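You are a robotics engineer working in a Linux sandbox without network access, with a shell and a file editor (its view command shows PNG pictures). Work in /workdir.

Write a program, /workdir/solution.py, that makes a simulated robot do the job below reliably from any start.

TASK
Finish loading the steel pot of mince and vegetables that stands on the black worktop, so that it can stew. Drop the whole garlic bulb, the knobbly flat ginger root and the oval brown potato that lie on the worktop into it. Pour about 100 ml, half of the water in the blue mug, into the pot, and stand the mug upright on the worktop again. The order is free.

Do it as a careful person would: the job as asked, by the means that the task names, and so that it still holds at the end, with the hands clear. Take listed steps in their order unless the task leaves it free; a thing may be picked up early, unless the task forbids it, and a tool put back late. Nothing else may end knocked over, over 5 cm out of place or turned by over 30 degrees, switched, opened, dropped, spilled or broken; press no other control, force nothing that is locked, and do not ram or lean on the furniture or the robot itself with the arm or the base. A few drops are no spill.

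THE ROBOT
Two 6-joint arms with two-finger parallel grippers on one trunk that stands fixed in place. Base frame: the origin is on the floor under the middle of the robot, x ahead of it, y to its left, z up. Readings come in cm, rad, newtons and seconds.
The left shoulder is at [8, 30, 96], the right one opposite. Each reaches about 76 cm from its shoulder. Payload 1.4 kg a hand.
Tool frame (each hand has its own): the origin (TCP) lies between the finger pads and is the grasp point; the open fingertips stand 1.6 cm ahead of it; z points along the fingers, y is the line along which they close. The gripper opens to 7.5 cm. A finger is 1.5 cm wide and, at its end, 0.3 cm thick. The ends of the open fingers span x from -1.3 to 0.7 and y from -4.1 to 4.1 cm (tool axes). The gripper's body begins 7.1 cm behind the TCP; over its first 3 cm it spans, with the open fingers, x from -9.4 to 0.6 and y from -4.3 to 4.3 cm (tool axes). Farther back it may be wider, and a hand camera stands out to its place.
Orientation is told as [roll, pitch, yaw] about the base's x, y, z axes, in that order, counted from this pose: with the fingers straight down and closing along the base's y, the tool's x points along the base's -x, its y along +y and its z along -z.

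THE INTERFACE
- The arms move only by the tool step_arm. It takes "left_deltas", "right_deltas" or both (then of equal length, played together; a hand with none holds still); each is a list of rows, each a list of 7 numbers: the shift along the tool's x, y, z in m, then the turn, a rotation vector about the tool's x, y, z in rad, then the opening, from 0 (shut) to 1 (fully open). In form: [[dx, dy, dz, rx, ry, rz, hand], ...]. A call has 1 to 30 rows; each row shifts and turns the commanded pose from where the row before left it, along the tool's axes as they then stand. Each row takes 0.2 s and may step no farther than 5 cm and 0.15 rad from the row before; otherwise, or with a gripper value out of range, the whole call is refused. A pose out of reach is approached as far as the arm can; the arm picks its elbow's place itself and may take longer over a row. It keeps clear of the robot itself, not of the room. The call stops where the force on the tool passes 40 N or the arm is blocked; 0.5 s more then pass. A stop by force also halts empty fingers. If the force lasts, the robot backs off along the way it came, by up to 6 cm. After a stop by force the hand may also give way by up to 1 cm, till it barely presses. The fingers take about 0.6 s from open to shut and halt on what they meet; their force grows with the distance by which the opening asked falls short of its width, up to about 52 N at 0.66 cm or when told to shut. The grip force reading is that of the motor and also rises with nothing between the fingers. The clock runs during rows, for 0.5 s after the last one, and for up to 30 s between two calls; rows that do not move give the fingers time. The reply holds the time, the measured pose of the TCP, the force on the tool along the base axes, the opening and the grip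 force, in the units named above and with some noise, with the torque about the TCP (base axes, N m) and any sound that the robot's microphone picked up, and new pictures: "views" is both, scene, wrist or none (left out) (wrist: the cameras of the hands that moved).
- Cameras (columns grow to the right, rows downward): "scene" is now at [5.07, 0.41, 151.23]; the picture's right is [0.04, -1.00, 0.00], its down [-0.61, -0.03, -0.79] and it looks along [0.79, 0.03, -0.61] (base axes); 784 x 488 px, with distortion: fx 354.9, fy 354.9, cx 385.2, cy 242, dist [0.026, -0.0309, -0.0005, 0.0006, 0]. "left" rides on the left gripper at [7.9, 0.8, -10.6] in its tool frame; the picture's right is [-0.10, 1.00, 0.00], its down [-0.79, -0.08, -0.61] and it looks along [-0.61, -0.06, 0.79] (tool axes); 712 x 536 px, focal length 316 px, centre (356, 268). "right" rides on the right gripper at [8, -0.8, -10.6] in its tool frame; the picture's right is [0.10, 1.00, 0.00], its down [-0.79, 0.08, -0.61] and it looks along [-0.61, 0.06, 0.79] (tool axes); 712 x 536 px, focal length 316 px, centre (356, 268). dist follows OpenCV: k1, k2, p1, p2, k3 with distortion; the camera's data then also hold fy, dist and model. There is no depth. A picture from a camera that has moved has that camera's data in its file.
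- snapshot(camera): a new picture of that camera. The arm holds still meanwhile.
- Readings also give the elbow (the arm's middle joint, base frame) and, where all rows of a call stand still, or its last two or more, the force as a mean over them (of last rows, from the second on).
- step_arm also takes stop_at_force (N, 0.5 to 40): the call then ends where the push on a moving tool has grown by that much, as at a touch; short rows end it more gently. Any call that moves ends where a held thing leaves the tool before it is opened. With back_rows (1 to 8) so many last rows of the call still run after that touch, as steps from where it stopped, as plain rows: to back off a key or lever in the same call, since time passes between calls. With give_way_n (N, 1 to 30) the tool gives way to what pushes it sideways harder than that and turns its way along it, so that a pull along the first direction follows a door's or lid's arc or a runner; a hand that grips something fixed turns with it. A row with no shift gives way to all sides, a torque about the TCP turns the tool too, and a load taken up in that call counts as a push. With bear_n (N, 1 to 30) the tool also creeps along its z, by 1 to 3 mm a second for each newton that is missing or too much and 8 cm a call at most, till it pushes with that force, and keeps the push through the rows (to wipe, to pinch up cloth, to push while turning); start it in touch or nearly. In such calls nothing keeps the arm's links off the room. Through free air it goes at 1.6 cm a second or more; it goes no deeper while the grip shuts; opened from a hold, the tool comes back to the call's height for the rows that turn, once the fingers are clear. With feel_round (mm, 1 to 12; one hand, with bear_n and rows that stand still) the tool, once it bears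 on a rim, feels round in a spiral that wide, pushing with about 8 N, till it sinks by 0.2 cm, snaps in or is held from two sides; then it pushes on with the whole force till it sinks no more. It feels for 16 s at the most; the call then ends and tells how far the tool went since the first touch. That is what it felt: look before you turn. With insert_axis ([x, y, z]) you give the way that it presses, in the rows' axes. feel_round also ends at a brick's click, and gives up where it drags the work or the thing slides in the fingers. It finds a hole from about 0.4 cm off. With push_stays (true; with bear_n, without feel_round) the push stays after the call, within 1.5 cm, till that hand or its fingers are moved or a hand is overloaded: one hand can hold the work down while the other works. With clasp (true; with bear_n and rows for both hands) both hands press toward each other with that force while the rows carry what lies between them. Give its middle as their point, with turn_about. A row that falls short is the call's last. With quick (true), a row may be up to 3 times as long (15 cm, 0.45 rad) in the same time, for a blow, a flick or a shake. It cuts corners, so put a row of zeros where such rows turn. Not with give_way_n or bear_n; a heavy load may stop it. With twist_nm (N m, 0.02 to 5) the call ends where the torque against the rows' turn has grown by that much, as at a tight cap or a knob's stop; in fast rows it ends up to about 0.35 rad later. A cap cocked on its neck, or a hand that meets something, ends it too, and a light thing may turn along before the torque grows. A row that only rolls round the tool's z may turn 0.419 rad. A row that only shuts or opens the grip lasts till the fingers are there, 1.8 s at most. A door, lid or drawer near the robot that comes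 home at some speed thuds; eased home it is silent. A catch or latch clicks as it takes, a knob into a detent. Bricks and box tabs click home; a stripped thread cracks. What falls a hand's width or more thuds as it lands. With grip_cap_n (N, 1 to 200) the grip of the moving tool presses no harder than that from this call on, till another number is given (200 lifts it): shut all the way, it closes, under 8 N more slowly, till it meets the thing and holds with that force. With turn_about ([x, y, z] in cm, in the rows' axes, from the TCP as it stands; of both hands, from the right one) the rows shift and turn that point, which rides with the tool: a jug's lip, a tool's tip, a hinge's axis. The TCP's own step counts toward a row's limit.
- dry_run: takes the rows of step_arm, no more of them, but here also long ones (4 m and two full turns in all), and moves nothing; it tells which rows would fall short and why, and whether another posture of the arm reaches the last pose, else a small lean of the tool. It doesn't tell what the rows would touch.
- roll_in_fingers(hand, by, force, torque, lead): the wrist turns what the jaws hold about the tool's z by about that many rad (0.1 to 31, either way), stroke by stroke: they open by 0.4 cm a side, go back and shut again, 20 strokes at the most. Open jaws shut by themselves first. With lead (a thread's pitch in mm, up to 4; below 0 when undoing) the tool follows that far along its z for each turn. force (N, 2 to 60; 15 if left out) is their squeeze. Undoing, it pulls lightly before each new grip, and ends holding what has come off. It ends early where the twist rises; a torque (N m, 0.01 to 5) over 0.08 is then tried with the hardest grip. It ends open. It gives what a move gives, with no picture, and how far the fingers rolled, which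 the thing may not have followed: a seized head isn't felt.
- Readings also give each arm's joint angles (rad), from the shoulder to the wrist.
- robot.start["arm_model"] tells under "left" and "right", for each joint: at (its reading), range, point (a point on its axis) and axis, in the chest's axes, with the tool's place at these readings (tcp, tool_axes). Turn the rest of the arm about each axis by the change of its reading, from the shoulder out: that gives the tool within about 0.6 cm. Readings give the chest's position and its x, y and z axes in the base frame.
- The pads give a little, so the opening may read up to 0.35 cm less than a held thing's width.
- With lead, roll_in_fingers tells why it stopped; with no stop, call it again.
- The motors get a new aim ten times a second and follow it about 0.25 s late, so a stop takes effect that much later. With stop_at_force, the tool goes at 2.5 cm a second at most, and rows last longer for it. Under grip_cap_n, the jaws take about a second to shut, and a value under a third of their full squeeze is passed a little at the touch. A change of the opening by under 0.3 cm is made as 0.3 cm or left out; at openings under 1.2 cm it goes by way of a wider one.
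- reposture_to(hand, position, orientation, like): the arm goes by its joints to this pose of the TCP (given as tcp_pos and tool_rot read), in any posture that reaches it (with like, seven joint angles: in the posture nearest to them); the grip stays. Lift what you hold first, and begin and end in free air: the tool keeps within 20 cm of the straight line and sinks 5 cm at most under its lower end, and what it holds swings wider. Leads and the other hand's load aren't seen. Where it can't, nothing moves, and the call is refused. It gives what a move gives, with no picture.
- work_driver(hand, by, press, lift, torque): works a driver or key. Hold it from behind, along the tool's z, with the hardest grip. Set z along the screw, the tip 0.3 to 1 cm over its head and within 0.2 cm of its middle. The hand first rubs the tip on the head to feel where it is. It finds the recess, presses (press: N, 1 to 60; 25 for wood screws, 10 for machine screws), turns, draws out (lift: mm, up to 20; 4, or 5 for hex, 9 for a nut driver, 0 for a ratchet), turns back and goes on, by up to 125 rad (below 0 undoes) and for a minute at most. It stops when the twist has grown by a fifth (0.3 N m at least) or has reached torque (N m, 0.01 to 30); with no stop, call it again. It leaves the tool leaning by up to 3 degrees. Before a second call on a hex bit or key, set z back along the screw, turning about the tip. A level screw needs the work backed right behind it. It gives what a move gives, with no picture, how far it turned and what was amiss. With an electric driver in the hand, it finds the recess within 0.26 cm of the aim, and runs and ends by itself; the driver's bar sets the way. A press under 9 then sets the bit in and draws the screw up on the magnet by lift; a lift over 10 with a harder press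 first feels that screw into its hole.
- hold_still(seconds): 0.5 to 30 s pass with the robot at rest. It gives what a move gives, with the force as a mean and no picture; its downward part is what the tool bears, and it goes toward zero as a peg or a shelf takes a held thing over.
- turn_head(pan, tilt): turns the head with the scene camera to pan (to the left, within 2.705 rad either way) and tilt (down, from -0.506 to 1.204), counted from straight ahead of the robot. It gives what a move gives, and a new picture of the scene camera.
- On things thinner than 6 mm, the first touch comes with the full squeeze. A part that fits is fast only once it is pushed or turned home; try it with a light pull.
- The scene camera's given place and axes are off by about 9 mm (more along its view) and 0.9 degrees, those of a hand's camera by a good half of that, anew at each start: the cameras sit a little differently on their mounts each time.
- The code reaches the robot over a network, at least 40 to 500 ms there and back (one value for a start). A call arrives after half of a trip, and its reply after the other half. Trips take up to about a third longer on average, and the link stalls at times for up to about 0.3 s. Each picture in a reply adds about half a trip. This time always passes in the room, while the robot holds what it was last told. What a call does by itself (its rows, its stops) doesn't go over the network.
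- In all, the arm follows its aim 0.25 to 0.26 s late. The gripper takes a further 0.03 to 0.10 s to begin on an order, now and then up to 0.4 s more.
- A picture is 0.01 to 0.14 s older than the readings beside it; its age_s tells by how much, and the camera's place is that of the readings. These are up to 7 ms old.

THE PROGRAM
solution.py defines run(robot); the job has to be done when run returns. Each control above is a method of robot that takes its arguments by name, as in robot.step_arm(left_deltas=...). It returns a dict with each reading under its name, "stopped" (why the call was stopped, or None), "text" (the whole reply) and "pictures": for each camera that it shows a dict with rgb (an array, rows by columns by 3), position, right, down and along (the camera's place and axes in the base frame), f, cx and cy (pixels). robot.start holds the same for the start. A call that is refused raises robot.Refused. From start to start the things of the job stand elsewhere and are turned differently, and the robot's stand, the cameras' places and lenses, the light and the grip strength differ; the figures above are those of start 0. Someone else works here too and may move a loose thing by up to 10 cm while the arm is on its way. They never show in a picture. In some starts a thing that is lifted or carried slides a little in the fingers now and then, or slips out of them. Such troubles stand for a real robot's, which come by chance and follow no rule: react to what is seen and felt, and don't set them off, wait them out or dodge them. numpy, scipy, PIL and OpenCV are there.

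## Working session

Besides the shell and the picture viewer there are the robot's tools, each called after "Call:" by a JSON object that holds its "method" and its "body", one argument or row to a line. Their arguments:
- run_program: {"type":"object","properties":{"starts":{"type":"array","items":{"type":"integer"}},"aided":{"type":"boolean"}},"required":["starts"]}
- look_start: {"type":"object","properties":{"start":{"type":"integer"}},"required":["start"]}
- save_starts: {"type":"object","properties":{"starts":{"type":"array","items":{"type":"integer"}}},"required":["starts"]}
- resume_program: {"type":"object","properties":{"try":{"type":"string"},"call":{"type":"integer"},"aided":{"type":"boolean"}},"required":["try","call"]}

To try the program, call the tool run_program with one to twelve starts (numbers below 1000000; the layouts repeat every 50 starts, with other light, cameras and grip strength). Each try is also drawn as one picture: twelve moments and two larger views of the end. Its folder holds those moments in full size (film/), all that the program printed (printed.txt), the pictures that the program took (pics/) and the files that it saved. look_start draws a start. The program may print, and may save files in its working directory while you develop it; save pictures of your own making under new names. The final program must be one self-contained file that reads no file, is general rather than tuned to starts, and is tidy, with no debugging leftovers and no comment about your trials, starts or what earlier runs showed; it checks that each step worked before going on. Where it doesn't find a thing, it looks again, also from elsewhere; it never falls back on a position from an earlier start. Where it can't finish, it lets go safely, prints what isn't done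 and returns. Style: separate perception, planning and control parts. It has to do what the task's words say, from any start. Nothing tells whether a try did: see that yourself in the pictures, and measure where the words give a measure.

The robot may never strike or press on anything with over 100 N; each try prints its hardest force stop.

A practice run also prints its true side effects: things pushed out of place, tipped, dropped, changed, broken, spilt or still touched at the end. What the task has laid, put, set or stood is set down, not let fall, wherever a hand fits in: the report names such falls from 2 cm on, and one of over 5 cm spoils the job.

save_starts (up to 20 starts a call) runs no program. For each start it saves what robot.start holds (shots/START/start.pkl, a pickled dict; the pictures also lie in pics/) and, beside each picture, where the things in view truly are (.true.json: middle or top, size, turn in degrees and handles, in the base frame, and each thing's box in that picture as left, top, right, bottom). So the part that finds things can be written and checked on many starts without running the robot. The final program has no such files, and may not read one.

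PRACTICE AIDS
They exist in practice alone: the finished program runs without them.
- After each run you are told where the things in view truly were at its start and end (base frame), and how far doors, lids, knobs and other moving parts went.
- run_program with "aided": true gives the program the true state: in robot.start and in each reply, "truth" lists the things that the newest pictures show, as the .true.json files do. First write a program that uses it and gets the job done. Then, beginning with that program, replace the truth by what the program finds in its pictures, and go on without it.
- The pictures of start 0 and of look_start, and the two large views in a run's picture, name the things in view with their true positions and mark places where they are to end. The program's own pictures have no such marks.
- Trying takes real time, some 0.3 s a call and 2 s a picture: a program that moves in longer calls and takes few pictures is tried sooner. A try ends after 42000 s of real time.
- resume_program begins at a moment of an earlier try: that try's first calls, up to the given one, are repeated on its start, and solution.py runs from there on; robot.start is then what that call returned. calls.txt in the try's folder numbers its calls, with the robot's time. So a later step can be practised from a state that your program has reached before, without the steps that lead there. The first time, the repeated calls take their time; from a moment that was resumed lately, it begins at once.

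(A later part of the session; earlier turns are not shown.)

```bash
cd /workdir; cat src/00_head.py src/10_geometry.py src/20_things.py src/30_robot.py
```

```text
"""Load a stew pot: put in the garlic, the ginger and the potato, and pour in 100 ml from the mug.

The parts, in order: geometry, models of the things and of the robot, perception, planning, control,
the skills that join these three, and the job itself. Lengths are in cm, angles in rad and volumes in ml;
places are in the base frame unless another is named.
"""
import math
from dataclasses import dataclass, replace
from functools import cached_property, partial

import cv2
import numpy as np
from scipy import ndimage
from scipy.optimize import brentq, least_squares
from scipy.spatial.transform import Rotation


# ======================================================================================
# Geometry
# ======================================================================================

FORWARD, LEFT, UP = np.eye(3)
TURN = 2 * math.pi


def length(vectors):
    return np.linalg.norm(vectors, axis=-1)


def unit(vectors):
    return vectors / np.maximum(length(vectors), 1e-9)[..., None]


def dot(first, second):
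    return (first * second).sum(-1)


def level_part(vectors):
    return vectors * np.array([1.0, 1.0, 0.0])


def bearing(angles):
    """Level unit vectors at these angles from straight ahead."""
    angles = np.asarray(angles, float)
    return np.stack([np.cos(angles), np.sin(angles), np.zeros_like(angles)], -1)


def azimuth(vectors):
    return np.arctan2(vectors[..., 1], vectors[..., 0])


def angle_between(first, second):
    return np.arccos(np.clip(dot(unit(first), unit(second)), -1, 1))


def round_angles(count):
    return np.arange(count) * TURN / count


def rotation(vectors):
    vectors = np.array(vectors, float)
    return Rotation.from_rotvec(vectors.reshape(-1, 3)).as_matrix().reshape(vectors.shape + (3,))


def about(axis, angles):
    return rotation(axis * np.asarray(angles, float)[..., None])


def rotation_vector(matrix):
    return Rotation.from_matrix(matrix).as_rotvec()


def turned(matrices, vectors):
    return (matrices @ np.asarray(vectors, float)[..., None])[..., 0]


def combinations(*values):
    """Every combination of the given values, as one flat array for each argument."""
    return [grid.ravel() for grid in np.meshgrid(*values, indexing="ij")]


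def ramp(values, low, high):
    """0 up to low, 1 from high on, and straight in between."""
    return np.clip((values - low) / (high - low), 0, 1)


@dataclass(frozen=True)
class Pose:
    """A place with its axes (the matrix's columns), or an array of such."""
    position: np.ndarray
    axes: np.ndarray

    def __matmul__(self, other):
        return Pose(self.position + turned(self.axes, other.position), self.axes @ other.axes)

    def __getitem__(self, index):
        return Pose(self.position[index], self.axes[index])

    def inverse(self):
        back = np.swapaxes(self.axes, -1, -2)
        return Pose(-turned(back, self.position), back)

    def shifted(self, shift):
        position = self.position + shift
        return Pose(position, np.broadcast_to(self.axes, position.shape + (3,)))

    def carry(self, points):
        """Where a list of points, given in this pose's own frame, lies."""
        return self.position[..., None, :] + points @ np.swapaxes(self.axes, -1, -2)

    @property
    def z(self):
        return self.axes[..., 2]


def chain(first, last, count):
    return np.linspace(first, last, count)


# ======================================================================================
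# Models of the things
# ======================================================================================

WORKTOP_Z = 92.0
NO_BALLS = np.zeros((0, 4))
GENTLE_SQUEEZE, FULL_SQUEEZE = 30.0, 200.0


@dataclass(frozen=True, eq=False)
class Shape:
    """Balls (x, y, z, radius) over the thing's foot, and for a vessel its round wall."""
    name: str
    height: float
    balls: np.ndarray
    radius: float = 0.0
    wall: float = 0.0
    filled_to: float = 0.0
    colour: str = ""
    is_round: bool = True
    squeeze: float = FULL_SQUEEZE


@dataclass(frozen=True)
class Hold:
    """A place where a food can be pinched: the point between the jaws, the direction along them, the width.

    Where the jaws meet two knobs, spread is the distance between the knobs' middles.
    """
    point: tuple
    along: float
    width: float
    spread: float = 0.0
    cost: float = 0.0


@dataclass(frozen=True, eq=False)
class Food(Shape):
    holds: tuple = ()


@dataclass(frozen=True, eq=False)
class Thing:
    shape: Shape
    pose: Pose

    @property
    def position(self):
        return self.pose.position

    @property
    def top(self):
        return self.position + self.shape.height * self.pose.z

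    @cached_property
    def balls(self):
        return np.c_[self.pose.carry(self.shape.balls[:, :3]), self.shape.balls[:, 3]]


def standing(shape, position, yaw=0.0):
    return Thing(shape, Pose(np.asarray(position, float), about(UP, yaw)))


def overturned(food):
    holds = [replace(hold, point=food.height * UP + np.multiply(hold.point, [1, -1, -1]), along=-hold.along)
             for hold in food.holds]
    return replace(food, balls=food.balls * [1, -1, -1, 1] + [0, 0, food.height, 0], holds=tuple(holds))


GARLIC = Food(
    "garlic bulb", 5.1,
    np.vstack([np.c_[0.62 * bearing(round_angles(6))[:, :2], np.full((6, 2), 2.12)],
               [[0, 0, 3.3, 1.1], [0, 0, 4.7, 0.4]]]),
    colour="white", squeeze=GENTLE_SQUEEZE, holds=(Hold((0, 0, 2.2), 0.0, 5.4),))
POTATO = Food(
    "potato", 5.3,
    np.array([[-1.67, -0.69, 2.2, 2.38], [-1.34, 1.21, 2.62, 2.04], [1.5, -0.36, 2.85, 2.66],
              [0.63, 0.52, 3.05, 2.46], [-2.02, 0.29, 2.32, 2.46], [2.0, -0.13, 2.98, 2.34],
              [-0.24, -0.51, 2.56, 2.69], [-0.6, 1.06, 2.82, 2.15], [-2.45, -0.51, 2.4, 1.95],
              [-2.18, 0.65, 2.4, 2.22], [2.27, -0.58, 2.92, 2.14], [1.85, 0.66, 3.05, 2.01]]),
    colour="tan", is_round=False, squeeze=GENTLE_SQUEEZE, holds=(Hold((-0.3, 0, 2.6), 0.0, 6.4),))
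GINGER = Food(
    "ginger root", 2.8,
    np.vstack([[[-3.5, -0.59, 1.38, 1.16]],
               chain([-2.55, -0.68, 1.38, 1.36], [0.68, -0.46, 1.38, 1.26], 4),
               chain([1.5, -0.55, 1.38, 1.33], [3.15, -0.73, 1.38, 1.46], 3),
               chain([-0.79, 0.57, 1.38, 1.23], [0.17, 2.08, 1.38, 1.2], 3),
               chain([2.38, 0.62, 1.38, 0.71], [3.61, 1.5, 1.38, 1.04], 3),
               chain([0.7, -1.73, 1.38, 0.84], [0.8, -2.3, 1.38, 0.97], 2)]),
    colour="tan", is_round=False,
    holds=(Hold((0.47, -0.02, 1.38), 0.14, 6.6, 4.4),
           Hold((3.34, 0.18, 1.38), -0.21, 4.8, 2.3, 4.0), Hold((1.8, 1.8, 1.38), 1.4, 5.7, 3.5, 4.0),
           *(Hold((-3.0, -0.64, 1.38), skew, 2.7, cost=6.0 + 2.5 * abs(skew)) for skew in (-0.4, 0.0, 0.4))))
FOODS = (POTATO, GINGER, GARLIC)

POT = Shape(
    "pot", 10.7,
    np.array([[side * x, y, 8.3, 0.7] for side in (-1, 1)
              for x, y in [(14.6, -3.7), (15.8, -3.6), (14.6, 3.7), (15.8, 3.6)]
              + [(16.5, y) for y in np.linspace(-2.8, 2.8, 5)]]),
    radius=13.9, wall=1.0, filled_to=3.5)
MUG = Shape(
    "mug", 9.5,
    np.array([[x, 0, z, 0.7] for x, z in [(4.4, 7.6), (5.4, 7.8), (6.4, 7.3), (7.0, 6.3), (7.0, 5.1),
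                                          (6.5, 4.0), (5.6, 3.1), (4.5, 2.6)]]),
    radius=3.9, wall=0.4, filled_to=5.5, colour="blue")
BOTTLE = Shape("oil bottle", 27.3, NO_BALLS, radius=4.4, wall=4.4, filled_to=27.3)

MUG_WHITE_RADIUS = 3.72
MUG_FOOT = (3.5, 0.2)
MUG_INNER_RADIUS = 3.5
MUG_INNER_DEPTH = 8.9
MUG_MASS = 0.3


def water_at_depth(depth):
    """The water in the upright mug when its surface lies this far under the rim."""
    return math.pi * MUG_INNER_RADIUS ** 2 * (MUG_INNER_DEPTH - depth)


def depth_of_water(water):
    return MUG_INNER_DEPTH - water / (math.pi * MUG_INNER_RADIUS ** 2)


def water_kept(tilt):
    """The most water that stays in the mug at this tilt."""
    across = np.linspace(-MUG_INNER_RADIUS, MUG_INNER_RADIUS, 201)
    chord = 2 * np.sqrt(MUG_INNER_RADIUS ** 2 - across ** 2)
    column = np.maximum(MUG_INNER_DEPTH - (across + MUG_INNER_RADIUS) * math.tan(tilt), 0)
    return float((chord * column).sum() * (across[1] - across[0]))


def tilt_keeping(water):
    return brentq(lambda tilt: water_kept(tilt) - np.clip(water, 10, 330), 0, 1.5)


def mug_load(held, water):
    """The centre of mass of a held mug, and its mass."""
    return np.r_[held.pose.carry(3.8 * UP[None])[0], MUG_MASS + water / 1000]


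def carried_balls(thing):
    """Balls that cover a thing, in its own frame."""
    if thing.shape is not MUG:
        return thing.shape.balls
    ring = 2.9 * bearing(round_angles(10))
    rings = [np.c_[ring + z * UP, np.full(10, 1.1)] for z in (1.0, 4.7, 8.5)]
    return np.vstack(rings + [MUG.balls])


# ======================================================================================
# Model of the robot
# ======================================================================================

FINGERS_DOWN = np.diag([-1.0, 1.0, -1.0])
FULL_OPENING = 7.5
FINGERTIP = np.array([-0.3, 0.0, 1.6])
FINGER_WEDGE = 0.82
OFF_THE_FINGERS = np.array([math.sin(FINGER_WEDGE / 2), 0.0, math.cos(FINGER_WEDGE / 2)])
FINGER_APEX = np.array([0.45, 3.88, 1.55])
NO_LOAD = np.zeros(4)


def tool_axes(heading, pitch, roll=0.0):
    """The fingers lean toward the heading by pitch from straight down, then roll about themselves."""
    return about(UP, heading) @ about(-LEFT, pitch) @ FINGERS_DOWN @ about(UP, roll)


def hand_balls(opening):
    """Balls that cover the hand and its camera, in the tool frame."""
    balls = []
    for z, back, radius in [(1.35, -1.3, 0.22), (0.6, -2.1, 0.3), (-0.4, -3.2, 0.42), (-1.6, -4.5, 0.6),
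                            (-3.2, -6.4, 0.9), (-5.4, -9.0, 1.35)]:
        count = 3 if z > -1 else 4 if z > -3 else 5
        for x in np.linspace(back + radius, 0.7 - radius, count):
            balls += [[x, side * (opening / 2 + radius), z, radius] for side in (-1, 1)]
    rail = max(3.0, opening / 2 + 0.8, 5.2 - opening / 2)
    balls += [[x, y, -8.4, 2.0] for x in (-8.0, -4.4, -0.8) for y in (-rail, 0, rail)]
    balls += [[-4.4, 0, z, 3.4] for z in (-12.0, -15.5, -19.0)]
    balls += [[x, 0, -12.2, 1.6] for x in (0.5, 3.0, 5.5)] + [[8.7, 0, -11.6, 2.5]]
    return np.array(balls)


class Linkage:
    """Kinematics and statics of one arm, for single postures or poses as well as arrays of them."""
    SHOULDER_OUT, UPPER_ARM, FOREARM, WRIST_LINK, ELBOW_CRANK = 2.0, 26.4, 25.23, 7.4, 0.2395
    WRIST_TO_TCP = np.array([4.41, 0.0, 16.67])
    LOWEST = np.array([-1.5, -1.3, 0.52, -1.5, -1.5, -2.0])
    HIGHEST = np.array([1.5, 1.75, 2.95, 1.5, 1.5, 2.0])
    STIFFNESS = np.array([80.0, 71.0, 67.0, 10.4, 6.7, 8.1])

    def __init__(self, side):
        self.sign = 1 if side == "left" else -1
        self.base = np.array([6.0, 30.0 * self.sign, 96.0])
        self.offsets = np.zeros(6)      # the true joint angles less those that are read
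        self.most_lag = 0.125           # a joint that lags its command by much more counts as blocked

    def frames(self, joints):
        """A point on each joint's axis, the axes' directions and the tool's pose."""
        swing, shoulder, elbow, wrist, yaw, roll = np.moveaxis(joints, -1, 0)
        out, normal = bearing(swing), bearing(swing + math.pi / 2)

        def from_upright(angle):
            return np.sin(angle)[..., None] * out + np.cos(angle)[..., None] * UP

        def mixed(first, second, angle):
            return np.cos(angle)[..., None] * first + np.sin(angle)[..., None] * second

        link = from_upright(shoulder + elbow + wrist)
        yaw_axis = from_upright(shoulder + elbow + wrist - math.pi / 2)
        z, y = mixed(link, normal, yaw), mixed(normal, -link, yaw)
        axes = np.stack([mixed(-yaw_axis, -y, roll), mixed(y, -yaw_axis, roll), z], -1)
        at_shoulder = self.base + self.SHOULDER_OUT * out
        at_elbow = at_shoulder + self.UPPER_ARM * from_upright(shoulder)
        at_wrist = at_elbow + self.FOREARM * from_upright(shoulder + elbow - self.ELBOW_CRANK)
        at_hand = at_wrist + self.WRIST_LINK * link
        points = np.stack([self.base + 0 * out, at_shoulder, at_elbow, at_wrist, at_hand, at_hand], -2)
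        directions = np.stack([UP + 0 * out, normal, normal, normal, yaw_axis, -z], -2)
        return points, directions, Pose(at_hand + axes @ self.WRIST_TO_TCP, axes)

    def pose(self, joints):
        return self.frames(joints)[2]

    def joints(self, pose, within_reach=False):
        """The posture for a tool pose. For one too far off it is overstretched, or else falls short."""
        hand = pose.position - pose.axes @ self.WRIST_TO_TCP - self.base
        swing = azimuth(hand)
        out = bearing(swing)
        yaw = np.arcsin(np.clip(dot(pose.z, bearing(swing + math.pi / 2)), -1, 1))
        pitch = np.arctan2(dot(pose.z, out), -pose.z[..., 2])
        under = -np.cos(pitch)[..., None] * out - np.sin(pitch)[..., None] * UP
        roll = np.arctan2(dot(under, pose.axes[..., 1]), dot(under, pose.axes[..., 0]))
        ahead = dot(hand, out) - self.SHOULDER_OUT - self.WRIST_LINK * np.sin(pitch)
        above = hand[..., 2] + self.WRIST_LINK * np.cos(pitch)
        upper, fore = self.UPPER_ARM, self.FOREARM
        cosine = (ahead ** 2 + above ** 2 - upper ** 2 - fore ** 2) / (2 * upper * fore)
        bend = np.arccos(np.clip(cosine, -1, 1)) - np.sqrt(np.maximum(cosine - 1, 0))
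        if within_reach:
            bend = np.maximum(bend, self.LOWEST[2] - self.ELBOW_CRANK + 0.05)
        shoulder = np.arctan2(ahead, above) - np.arctan2(fore * np.sin(bend), upper + fore * np.cos(bend))
        elbow = bend + self.ELBOW_CRANK
        return np.stack([swing, shoulder, elbow, math.pi - pitch - shoulder - elbow, yaw, roll], -1)

    def margin(self, joints):
        """How far the nearest joint is from the end of its useful range; below 0 it is past it."""
        read = joints - self.offsets
        return np.minimum(read - self.LOWEST, self.HIGHEST - read).min(-1)

    def clipped(self, joints):
        return np.clip(joints - self.offsets, self.LOWEST + 0.05, self.HIGHEST - 0.05) + self.offsets

    def jacobian(self, joints, point):
        """How a point that rides on the hand shifts (first three rows) and turns with each joint."""
        points, directions, _ = self.frames(joints)
        return np.vstack([np.cross(directions, point - points).T, directions.T])

    def sag(self, joints, load):
        """How far a load (x, y, z in the tool frame, and kg) bends each of the soft joints."""
        points, directions, pose = self.frames(joints)
        levers = np.cross(directions, pose.carry(load[None, :3]) - points)[..., 2]
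        return -levers * load[3] * 0.0981 / self.STIFFNESS

    def lag(self, joints, load):
        """The most by which a joint that bears the load stays behind its command."""
        sag = self.sag(joints, load)
        return (np.abs(sag) + np.maximum(np.sign(sag) * self.offsets, 0)).max(-1)

    def body(self, joints, riders):
        """Centres and radii of balls that cover the forearm, the wrist and what rides on the tool."""
        points, directions, pose = self.frames(joints)
        elbow, wrist, hand = points[..., 2, :], points[..., 3, :], points[..., 4, :]
        links = np.stack([(elbow + wrist) / 2, (elbow + 3 * wrist) / 4, wrist,
                          hand + 5.5 * directions[..., 4, :]], -2)
        centres = np.concatenate([pose.carry(riders[:, :3]), links], -2)
        return centres, np.r_[riders[:, 3], 4.0, 4.0, 4.5, 3.8]
```

```bash
cd /workdir; cat src/50_planning.py
```

```text
# ======================================================================================
# Planning
# ======================================================================================

ROUTE_GAP = 3.0
TIP_CLEARANCE = 0.1
PINCH_RADIUS = 3.35
PINCH_WIDTH = 0.7
PINCH_OPENING = 3.6
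TILT_RESERVE = math.radians(7)
SWING_RESERVE = math.radians(4)
INFEASIBLE = 100.0
NO_WORKTOP = math.inf
RANDOM = np.random.default_rng(0)


def beyond(sideways, upward):
    """Signed distance to a box's corner, from the signed distances to its side and to its top."""
    return np.hypot(np.maximum(sideways, 0), np.maximum(upward, 0)) + np.minimum(np.maximum(sideways, upward), 0)


def distance_to(thing, points):
    """Distance from each point to a standing thing; only a lower bound for points that are far off."""
    shape = thing.shape
    offsets = points - thing.position
    radial, height = np.hypot(offsets[..., 0], offsets[..., 1]), offsets[..., 2]
    distance = np.full(radial.shape, 100.0)
    if shape.radius:
        wall = beyond(np.abs(radial - shape.radius + shape.wall / 2) - shape.wall / 2, height - shape.height)
        distance = np.minimum(wall, beyond(radial - shape.radius, height - shape.filled_to))
    if len(shape.balls):
        extent = (length(shape.balls[:, :2]) + shape.balls[:, 3]).max()
        near = (radial < extent + 7) & (height < shape.height + 7)
        to_balls = (length(points[near][:, None] - thing.balls[:, :3]) - thing.balls[:, 3]).min(-1)
        distance[near] = np.minimum(distance[near], to_balls)
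    return distance


def clearance(linkage, joints, riders, things, edge=-math.inf):
    """The least gap between the arm, with what rides on its tool, and the things and the worktop behind edge."""
    centres, radii = linkage.body(joints, riders)
    gaps = [distance_to(thing, centres) for thing in things]
    gaps.append(beyond(edge - centres[..., 0], centres[..., 2] - WORKTOP_Z))
    return (np.min(gaps, 0) - radii).min(-1)


def riders_with(opening, held=None):
    """Balls for the hand and for what it holds (a thing in the tool frame)."""
    if held is None:
        return hand_balls(opening)
    balls = carried_balls(held)
    return np.vstack([hand_balls(opening), np.c_[held.pose.carry(balls[:, :3]), balls[:, 3]]])


def with_pot_filled(things, height):
    return [Thing(replace(POT, filled_to=height), thing.pose) if thing.shape is POT else thing for thing in things]


def shortfall(values, wanted):
    return np.maximum(wanted - values, 0)


def minimise(cost, ranges):
    """Random search that narrows round its best finds. cost takes one array for each range."""
    low, high = np.array(ranges, float).T
    samples = RANDOM.uniform(low, high, (8000, len(low)))
    for spread in (0.12, 0.08, 0.05, 0.03, 0.015, 0.0):
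        costs = cost(*samples.T)
        order = np.argsort(costs)[:16]
        best = samples[order]
        near = best[RANDOM.integers(0, 16, 500)] + spread * (high - low) * RANDOM.normal(size=(500, len(low)))
        samples = np.vstack([best, np.clip(near, low, high)])
    return best[0], costs[order[0]]


def strain_cost(linkage, joints, load):
    """The cost of holding a load in these postures: for a stretched elbow and for joints that lag."""
    spare = linkage.most_lag - linkage.lag(joints, load)
    return (INFEASIBLE * (spare < 0) + 3 * (shortfall(spare, 0.04) / 0.04) ** 2
            + 16 * shortfall(joints[..., 2], 0.95) ** 2)


def posture_cost(linkage, joints, riders, things, least_gap, wanted_gap):
    """The cost of series of postures: INFEASIBLE or more where one is out of reach or has too little room."""
    margins = linkage.margin(joints).min(-1)
    gaps = np.zeros(len(joints))
    reached = margins > 0.02
    gaps[reached] = clearance(linkage, joints[reached], riders, things).min(-1)
    return (INFEASIBLE * ((gaps < least_gap) + 2 * ~reached + 20 * shortfall(margins, 0.02))
            + 8 * shortfall(margins, 0.15) + 2 * (shortfall(gaps, wanted_gap) / (wanted_gap - least_gap)) ** 2)


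def straight_path(linkage, start, goal, count=16):
    """Postures along the straight way between two tool poses."""
    steps = np.linspace(0, 1, count)[:, None]
    turn = rotation_vector(goal.axes @ start.axes.T)
    return linkage.joints(Pose(start.position + steps * (goal.position - start.position),
                               rotation(steps * turn) @ start.axes))


def arches(linkage, start, goal):
    """Bends of a path (see plan_route) that lift it off its ends, more or less steeply; the first is none."""
    ends = np.array([start, goal])
    lifted = linkage.pose(ends).shifted(np.arange(4.0, 30.0, 4.0)[:, None, None] * UP)
    lifts = linkage.clipped(linkage.joints(lifted, within_reach=True)) - ends
    upright = (ends - ends[::-1]) / 3
    return np.concatenate([np.zeros((1, 2, 6)), lifts, lifts + upright / 2, lifts + upright])


def plan_route(linkage, start, goal, riders, things, penalty=None):
    """A smooth path between two postures that keeps clear of the things; None if there is none.

    penalty(tool poses) tells how far each pose breaks a further rule; above 1 it is forbidden.
    """
    def curves(bends, count):
        t = np.linspace(0, 1, count)[:, None]
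        return (start + t * (goal - start) + 3 * t * (1 - t) ** 2 * bends[..., :1, :]
                + 3 * t ** 2 * (1 - t) * bends[..., 1:, :])

    def faults(paths):
        poses = linkage.pose(paths)
        extra = np.zeros(paths.shape[:-1]) if penalty is None else penalty(poses)
        return clearance(linkage, paths, riders, things), linkage.margin(paths), extra, poses

    end_gap, end_margin = (values.min() for values in faults(np.array([start, goal]))[:2])
    least_gap, least_margin = min(0.6, end_gap - 0.3), min(0.0, end_margin)
    bends, spread = arches(linkage, start, goal), np.array([0.25, 0.3, 0.35, 0.35, 0.15, 0.15])
    for attempt in range(24):
        gaps, margins, extra, poses = faults(curves(bends, 26 if attempt < 8 else 60))
        costs = (3 * shortfall(gaps, ROUTE_GAP) ** 2 + 60 * (1 + attempt) * shortfall(gaps, least_gap + 0.3)
                 + 15 * shortfall(margins, 0.1) + 2000 * shortfall(margins, least_margin) + 40 * extra).mean(-1)
        costs += 0.08 * length(np.diff(poses.position, axis=1)).sum(-1) + (bends ** 2).sum((1, 2))
        best = bends[np.argmin(costs)]
        path = curves(best, 60)
        gaps, margins, extra, _ = faults(path)
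        safe = gaps.min() > least_gap and margins.min() > least_margin - 0.02 and extra.max() < 1
        if safe and (attempt >= 6 or (gaps.min() > ROUTE_GAP and extra.max() == 0)):
            return path
        bends = best + spread * RANDOM.normal(size=(48, 2, 6)) * RANDOM.uniform(0.05, 1.0, (48, 1, 1))
        bends[0] = best
    return None


@dataclass(frozen=True, eq=False)
class Grip:
    """A way to take a thing: the tool's pose, the direction in which it backs off, and the width pinched."""
    pose: Pose
    retreat: np.ndarray
    width: float
    cost: float

    @property
    def opening(self):
        return opening_for(self.width)

    def backed_off(self, distance):
        return self.pose.shifted(distance * self.retreat)


def opening_for(width):
    return float(np.clip(width + 2.4, PINCH_OPENING, FULL_OPENING))


def usable_grips(linkage, thing, others, edge, poses, retreats, width, costs, backs):
    """Those of the given grips that can be reached and approached, with what that costs added."""
    stops = [poses.shifted(back * retreats) for back in backs] + [poses.shifted(1.2 * UP)]
    joints = np.stack([linkage.joints(stop) for stop in stops], 1)
    margins = linkage.margin(joints).min(-1)
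    kept = np.flatnonzero(margins > 0.02)
    hand = hand_balls(opening_for(width))
    gaps = clearance(linkage, joints[kept], hand, others, NO_WORKTOP).min(-1)
    own_gaps = clearance(linkage, joints[kept, :-1], hand, [thing], NO_WORKTOP).min(-1)
    floor_gaps = clearance(linkage, joints[kept, 0], hand[hand[:, 2] < -3], [], edge)
    costs = (costs[kept] + 1.5 * shortfall(gaps, 1.6) ** 2 + 1.5 * shortfall(np.minimum(own_gaps, floor_gaps), 1.0) ** 2
             + 6 * shortfall(margins[kept], 0.2) + 0.1 * joints[kept, 0, 5] ** 2 + 0.2 * joints[kept, 0, 4] ** 2)
    return [Grip(poses[index], retreats[index], width, cost)
            for index, cost, gap in zip(kept, costs, np.min([gaps, own_gaps, floor_gaps], 0)) if gap > 0.05]


def nearest_grip(grips, pose):
    """A good one of the grips that differs little from the pose, or None."""
    changes = [length(rotation_vector(grip.pose.axes @ pose.axes.T)) + length(grip.pose.position - pose.position) / 8
               for grip in grips]
    near = [(grip.cost + 15 * change, grip) for grip, change in zip(grips, changes) if change < 0.7]
    return min(near, key=lambda choice: choice[0])[1] if near else None


def food_grips(linkage, food, hold, others, edge):
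    """Grips at one of a food's holds, as deep between the fingers as the worktop allows."""
    along = azimuth(food.pose.axes[:, 0]) + hold.along
    headings = round_angles(36) if food.shape.is_round else along + np.array([0, math.pi])
    step = 5.0 if food.shape.is_round else 2.5
    pitches, leans = (np.radians(np.arange(-25, most + 1, step)) for most in (60, 25))
    heading, pitch, lean = combinations(headings, pitches, leans)
    axes = about(UP, heading) @ about(FORWARD, lean) @ tool_axes(0.0, pitch)
    target = food.pose.carry(np.array([hold.point]))[0]
    corners = np.array([(x, side * (opening_for(hold.width) / 2 + 0.3), 0) for x in (-1, 1) for side in (-1, 1)])
    inward = np.array([-0.3, 0, -1.0])
    to_low_corner = -np.clip(axes[:, 2, :1], -0.4, 0.4) * FORWARD
    lowest = (axes[:, 2] @ corners.T).min(-1) - dot(axes[:, 2], to_low_corner)
    room, rise = target[2] + lowest - WORKTOP_Z - TIP_CLEARANCE, axes[:, 2] @ inward
    depth = np.minimum(room / rise, 1.6)
    bite = depth - hold.spread / 2 * np.abs(np.sin(lean)) / rise
    poses = Pose(target - turned(axes, FINGERTIP + to_low_corner + depth[:, None] * inward), axes)[bite > 0.2]
    costs = hold.cost + 6 * lean ** 2 + 1.5 * (pitch - 0.3) ** 2 + 0.5 * shortfall(bite, 1.5) + 4 * shortfall(bite, 1.0)
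    return usable_grips(linkage, food, others, edge, poses, -poses.z, hold.width, costs[bite > 0.2], (0, 2, 4.5, 7))


def mug_grips(linkage, mug, others, edge):
    """Pinches of the mug's wall from above, one finger inside and one outside.

    The fingers are wedges, so the part of them below the rim is centred on the place that is pinched.
    """
    where, sense, pitch, depth = combinations(round_angles(48), [-1, 1], np.radians(np.arange(10, 61, 5)), [3.0, 2.4])
    heading = where + sense * math.pi / 2
    axes = tool_axes(heading, pitch)
    ahead = 0.25 + depth / 2 * (np.tan(pitch) - np.tan(FINGER_WEDGE - pitch))
    tips = mug.top + PINCH_RADIUS * bearing(where) + ahead[:, None] * bearing(heading) - depth[:, None] * UP
    retreats = UP - np.tan(shortfall(0.2, pitch))[:, None] * bearing(heading)
    costs = 2 * (pitch - FINGER_WEDGE / 2) ** 2 + 10 * shortfall(0.7, pitch) + (3.0 - depth)
    poses = Pose(tips - axes @ FINGERTIP, axes)
    return usable_grips(linkage, mug, others, edge, poses, retreats, PINCH_WIDTH, costs, (0, 1.5, 3.7, 6.0))


def plan_grips(linkage, thing, others, edge):
    """The ways to take a thing, the best first."""
    if thing.shape is MUG:
        grips = mug_grips(linkage, thing, others, edge)
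    else:
        grips = [grip for hold in thing.shape.holds for grip in food_grips(linkage, thing, hold, others, edge)]
    return sorted(grips, key=lambda grip: grip.cost)


def plan_release(linkage, held, opening, pot, things):
    """The posture that lets a held food go as low in the pot as the hand fits (or None), and its cost."""
    shape, riders = held.shape, riders_with(opening, held)
    middle = held.pose.carry(shape.height / 2 * UP[None])[0]
    extent = (length(shape.balls[:, :2]) + shape.balls[:, 3]).max()
    lowest = POT.filled_to + shape.height / 2 + 0.5
    things = with_pot_filled(things, POT.filled_to - 1.5)

    def tool(radial, where, height, heading, pitch, roll):
        spots = pot.position + radial[..., None] * bearing(where) + height[..., None] * UP
        axes = tool_axes(azimuth(spots - linkage.base) + heading, pitch, roll)
        return Pose(spots - axes @ middle, axes)

    def cost(radial, where, height, *angles):
        tools = tool(radial, where, height, *angles)
        jaw_slope = np.abs(tools.axes[:, 2, 1])
        return (height - lowest + 0.1 * radial + 2 * jaw_slope + 40 * shortfall(0.3, jaw_slope)
                + posture_cost(linkage, linkage.joints(tools)[:, None], riders, things, 0.9, 2.0))

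    best, least = minimise(cost, [(0, POT.radius - POT.wall - extent - 1.0), (-4, 4), (lowest, lowest + 10),
                                  (-0.6, 0.6), (0, 1.5), (-0.8, 0.8)])
    return (linkage.joints(tool(*best)) if least < INFEASIBLE else None), least


def plan_view(linkage, mount, target, things, misfit):
    """A posture with the target in the hand camera's view, or None; misfit rates the eye's offset from it."""
    def eyes_and_joints(heading, pitch, roll, across, down, distance):
        axes = tool_axes(azimuth(target - linkage.base) + heading, pitch, roll)
        sight = unit(np.stack([across, down, np.ones_like(down)], -1))
        eyes = -distance[..., None] * turned(axes @ mount.axes, sight)
        return eyes, linkage.joints(Pose(target + eyes - axes @ mount.position, axes))

    def cost(*values):
        eyes, joints = eyes_and_joints(*values)
        return (misfit(eyes) + 0.15 * length(eyes) + 0.8 * np.abs(joints[:, 4:]).sum(-1)
                + posture_cost(linkage, joints[:, None], hand_balls(FULL_OPENING), things, 2.5, 4.0))

    best, least = minimise(cost, [(-0.8, 0.8), (0, 1.4), (-2, 2), (-0.4, 0.4), (-0.5, -0.25), (15, 26)])
    return eyes_and_joints(*best)[1] if least < INFEASIBLE else None


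def plan_water_view(linkage, mount, mug, things, depth_seen):
    """A view about this far down the mug's inner wall, with the handle to one side."""
    def misfit(eyes):
        seen = 2 * MUG_INNER_RADIUS * eyes[:, 2] / np.maximum(length(level_part(eyes)) - MUG_INNER_RADIUS, 1)
        return np.abs(seen - depth_seen) + 5 * shortfall(0.5, np.abs(unit(level_part(eyes)) @ mug.pose.axes[:, 0]))

    return plan_view(linkage, mount, mug.top, things, misfit)


def plan_pot_view(linkage, mount, pot, things):
    """A view of the part of the pot's filling that its near wall hides from the head."""
    inward = unit(level_part(pot.position))
    target = pot.position - (POT.radius - 4.0) * inward + POT.filled_to * UP
    return plan_view(linkage, mount, target, things, lambda eyes: 15 * shortfall(unit(eyes) @ inward, -0.15))


@dataclass(frozen=True, eq=False)
class Pour:
    """Where the lip stays, the direction in which the mug tips, and the lip's angle from the handle."""
    lip: np.ndarray
    direction: float
    lip_angle: float

    def mug_pose(self, tilt):
        axes = about(bearing(self.direction + math.pi / 2), tilt) @ about(UP, self.direction - self.lip_angle)
        return Pose(self.lip - turned(axes, MUG_WHITE_RADIUS * bearing(self.lip_angle) + MUG.height * UP), axes)

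    def tool(self, held, tilt):
        return self.mug_pose(tilt) @ held.pose.inverse()


def pour_cost(linkage, pour, held, waters, things):
    """What it takes of the arm to tip the mug, which keeps the first of two amounts, down to the second."""
    first_tilt, last_tilt = tilt_keeping(waters[0]) - TILT_RESERVE, tilt_keeping(waters[1]) + SWING_RESERVE
    joints = np.stack([linkage.joints(pour.tool(held, np.full(len(pour.lip), tilt)))
                       for tilt in np.linspace(first_tilt, last_tilt, 3)], 1)
    strains = [strain_cost(linkage, joints[:, k], mug_load(held, water))
               for k, water in enumerate(np.linspace(*waters, 3))]
    return (np.max(strains, 0) + 0.3 * (joints[:, 1, 4:] ** 2).sum(-1)
            + posture_cost(linkage, joints, riders_with(1.0, held), things, 1.2, 3.0))


def plan_pour(linkage, held, waters, pot, things):
    """A way to tip the held mug over the pot (or None), and its cost."""
    pinch, things = azimuth(held.pose.inverse().position), with_pot_filled(things, POT.filled_to + 3.0)

    def pours(radial, where, height, direction, from_pinch):
        lips = pot.top + radial[..., None] * bearing(where) + height[..., None] * UP
        return Pour(lips, direction, pinch + from_pinch)

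    def cost(radial, where, height, direction, from_pinch):
        pour = pours(radial, where, height, direction, from_pinch)
        landing = length(level_part(pour.lip + 2.0 * bearing(direction) - pot.position))
        heel = length(level_part(pour.lip - 8.0 * bearing(direction) - pot.position))
        return (0.25 * height + (landing / 6) ** 2 + 20 * shortfall(8.5, landing) + 0.2 * shortfall(10.0, heel)
                + 0.7 * (1 + np.cos(from_pinch)) + 3 * shortfall(0.2, np.cos(pour.lip_angle))
                + pour_cost(linkage, pour, held, waters, things))

    best, least = minimise(cost, [(0, 9), (-4, 4), (3, 14), (0, TURN), (1.2, TURN - 1.2)])
    return (pours(*best) if least < INFEASIBLE else None), least


def spill_penalty(mug, pot, most_tilt):
    """Keeps the held mug from tilting more than most_tilt, and less till it is over the pot."""
    def penalty(tools):
        poses = tools @ mug.pose
        tilts = angle_between(poses.z, UP)
        outside = ramp(length(level_part(poses.position + MUG.height * poses.z - pot.position)), 7.0, 12.0)
        return shortfall(most_tilt, tilts) / 0.03 + 0.3 * outside * ramp(tilts, most_tilt - 0.35, most_tilt)

    return penalty


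def swing_penalty(food, pot):
    """Keeps a held food, which may come to hang from the pinch, high enough over the pot's rim."""
    hanging = (length(food.balls[:, :3]) + food.balls[:, 3]).max()

    def penalty(tools):
        offsets = tools.position - pot.top
        to_rim = np.hypot(length(level_part(offsets)) - POT.radius, offsets[..., 2])
        return 0.3 * ramp(offsets[..., 2], -2.0, 0.0) * ramp(to_rim, hanging + 2.0, hanging - 1.0)

    return penalty


def plan_carry(linkage, start, goal, riders, held, things, penalty):
    """A route for a held thing that also keeps it back from the worktop's edge."""
    foremost = (linkage.pose(np.array([start, goal])) @ held.pose).position[:, 0].min() - 0.5

    def with_edge(tools):
        return penalty(tools) + 0.1 * ramp((tools @ held.pose).position[..., 0], foremost, foremost - 4.0)

    return plan_route(linkage, start, goal, riders, things, with_edge)


def plan_stand(linkage, held, load, home, front, things):
    """The tool's pose that stands a held thing at its home or, if need be, close by, and its cost.

    The worktop is known to reach as far forward as front.
    """
    def tools(x, y, turn):
        shifts = x[..., None] * FORWARD + y[..., None] * LEFT
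        return Pose(home.position + shifts, about(UP, turn) @ home.pose.axes) @ held.pose.inverse()

    def cost(x, y, turn):
        joints = np.stack([linkage.joints(tools(x, y, turn).shifted(z * UP)) for z in (0.0, 2.0)], 1)
        gaps = clearance(linkage, joints[:, 0], riders_with(PINCH_OPENING, held), things, NO_WORKTOP)
        return (0.5 * np.hypot(x, y) + turn ** 2 + 4 * shortfall(gaps, 2.0)
                + 0.5 * strain_cost(linkage, joints[:, 1], load) + 30 * shortfall(linkage.margin(joints).min(-1), 0.08))

    room = max(home.position[0] - front - MUG.radius, 0.0)
    best, least = minimise(cost, [(-min(room, 6.0), 0.5), (-6.0, 6.0), (-0.8, 0.8)])
    return tools(*best), least


def handover_place(linkage, mug, pot, front):
    """The mug as it would stand beside the pot near the worktop's edge, where both hands reach it."""
    ahead = front + MUG.radius - pot.position[0]
    beside = math.sqrt(max((POT.radius + MUG.radius + 3.0) ** 2 - ahead ** 2, 0.0))
    place = pot.position + ahead * FORWARD + math.copysign(beside, mug.position[1] - pot.position[1]) * LEFT
    turn = azimuth(place - linkage.base) - azimuth(mug.position - linkage.base)
    return standing(MUG, place, azimuth(mug.pose.axes[:, 0]) + turn)
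```

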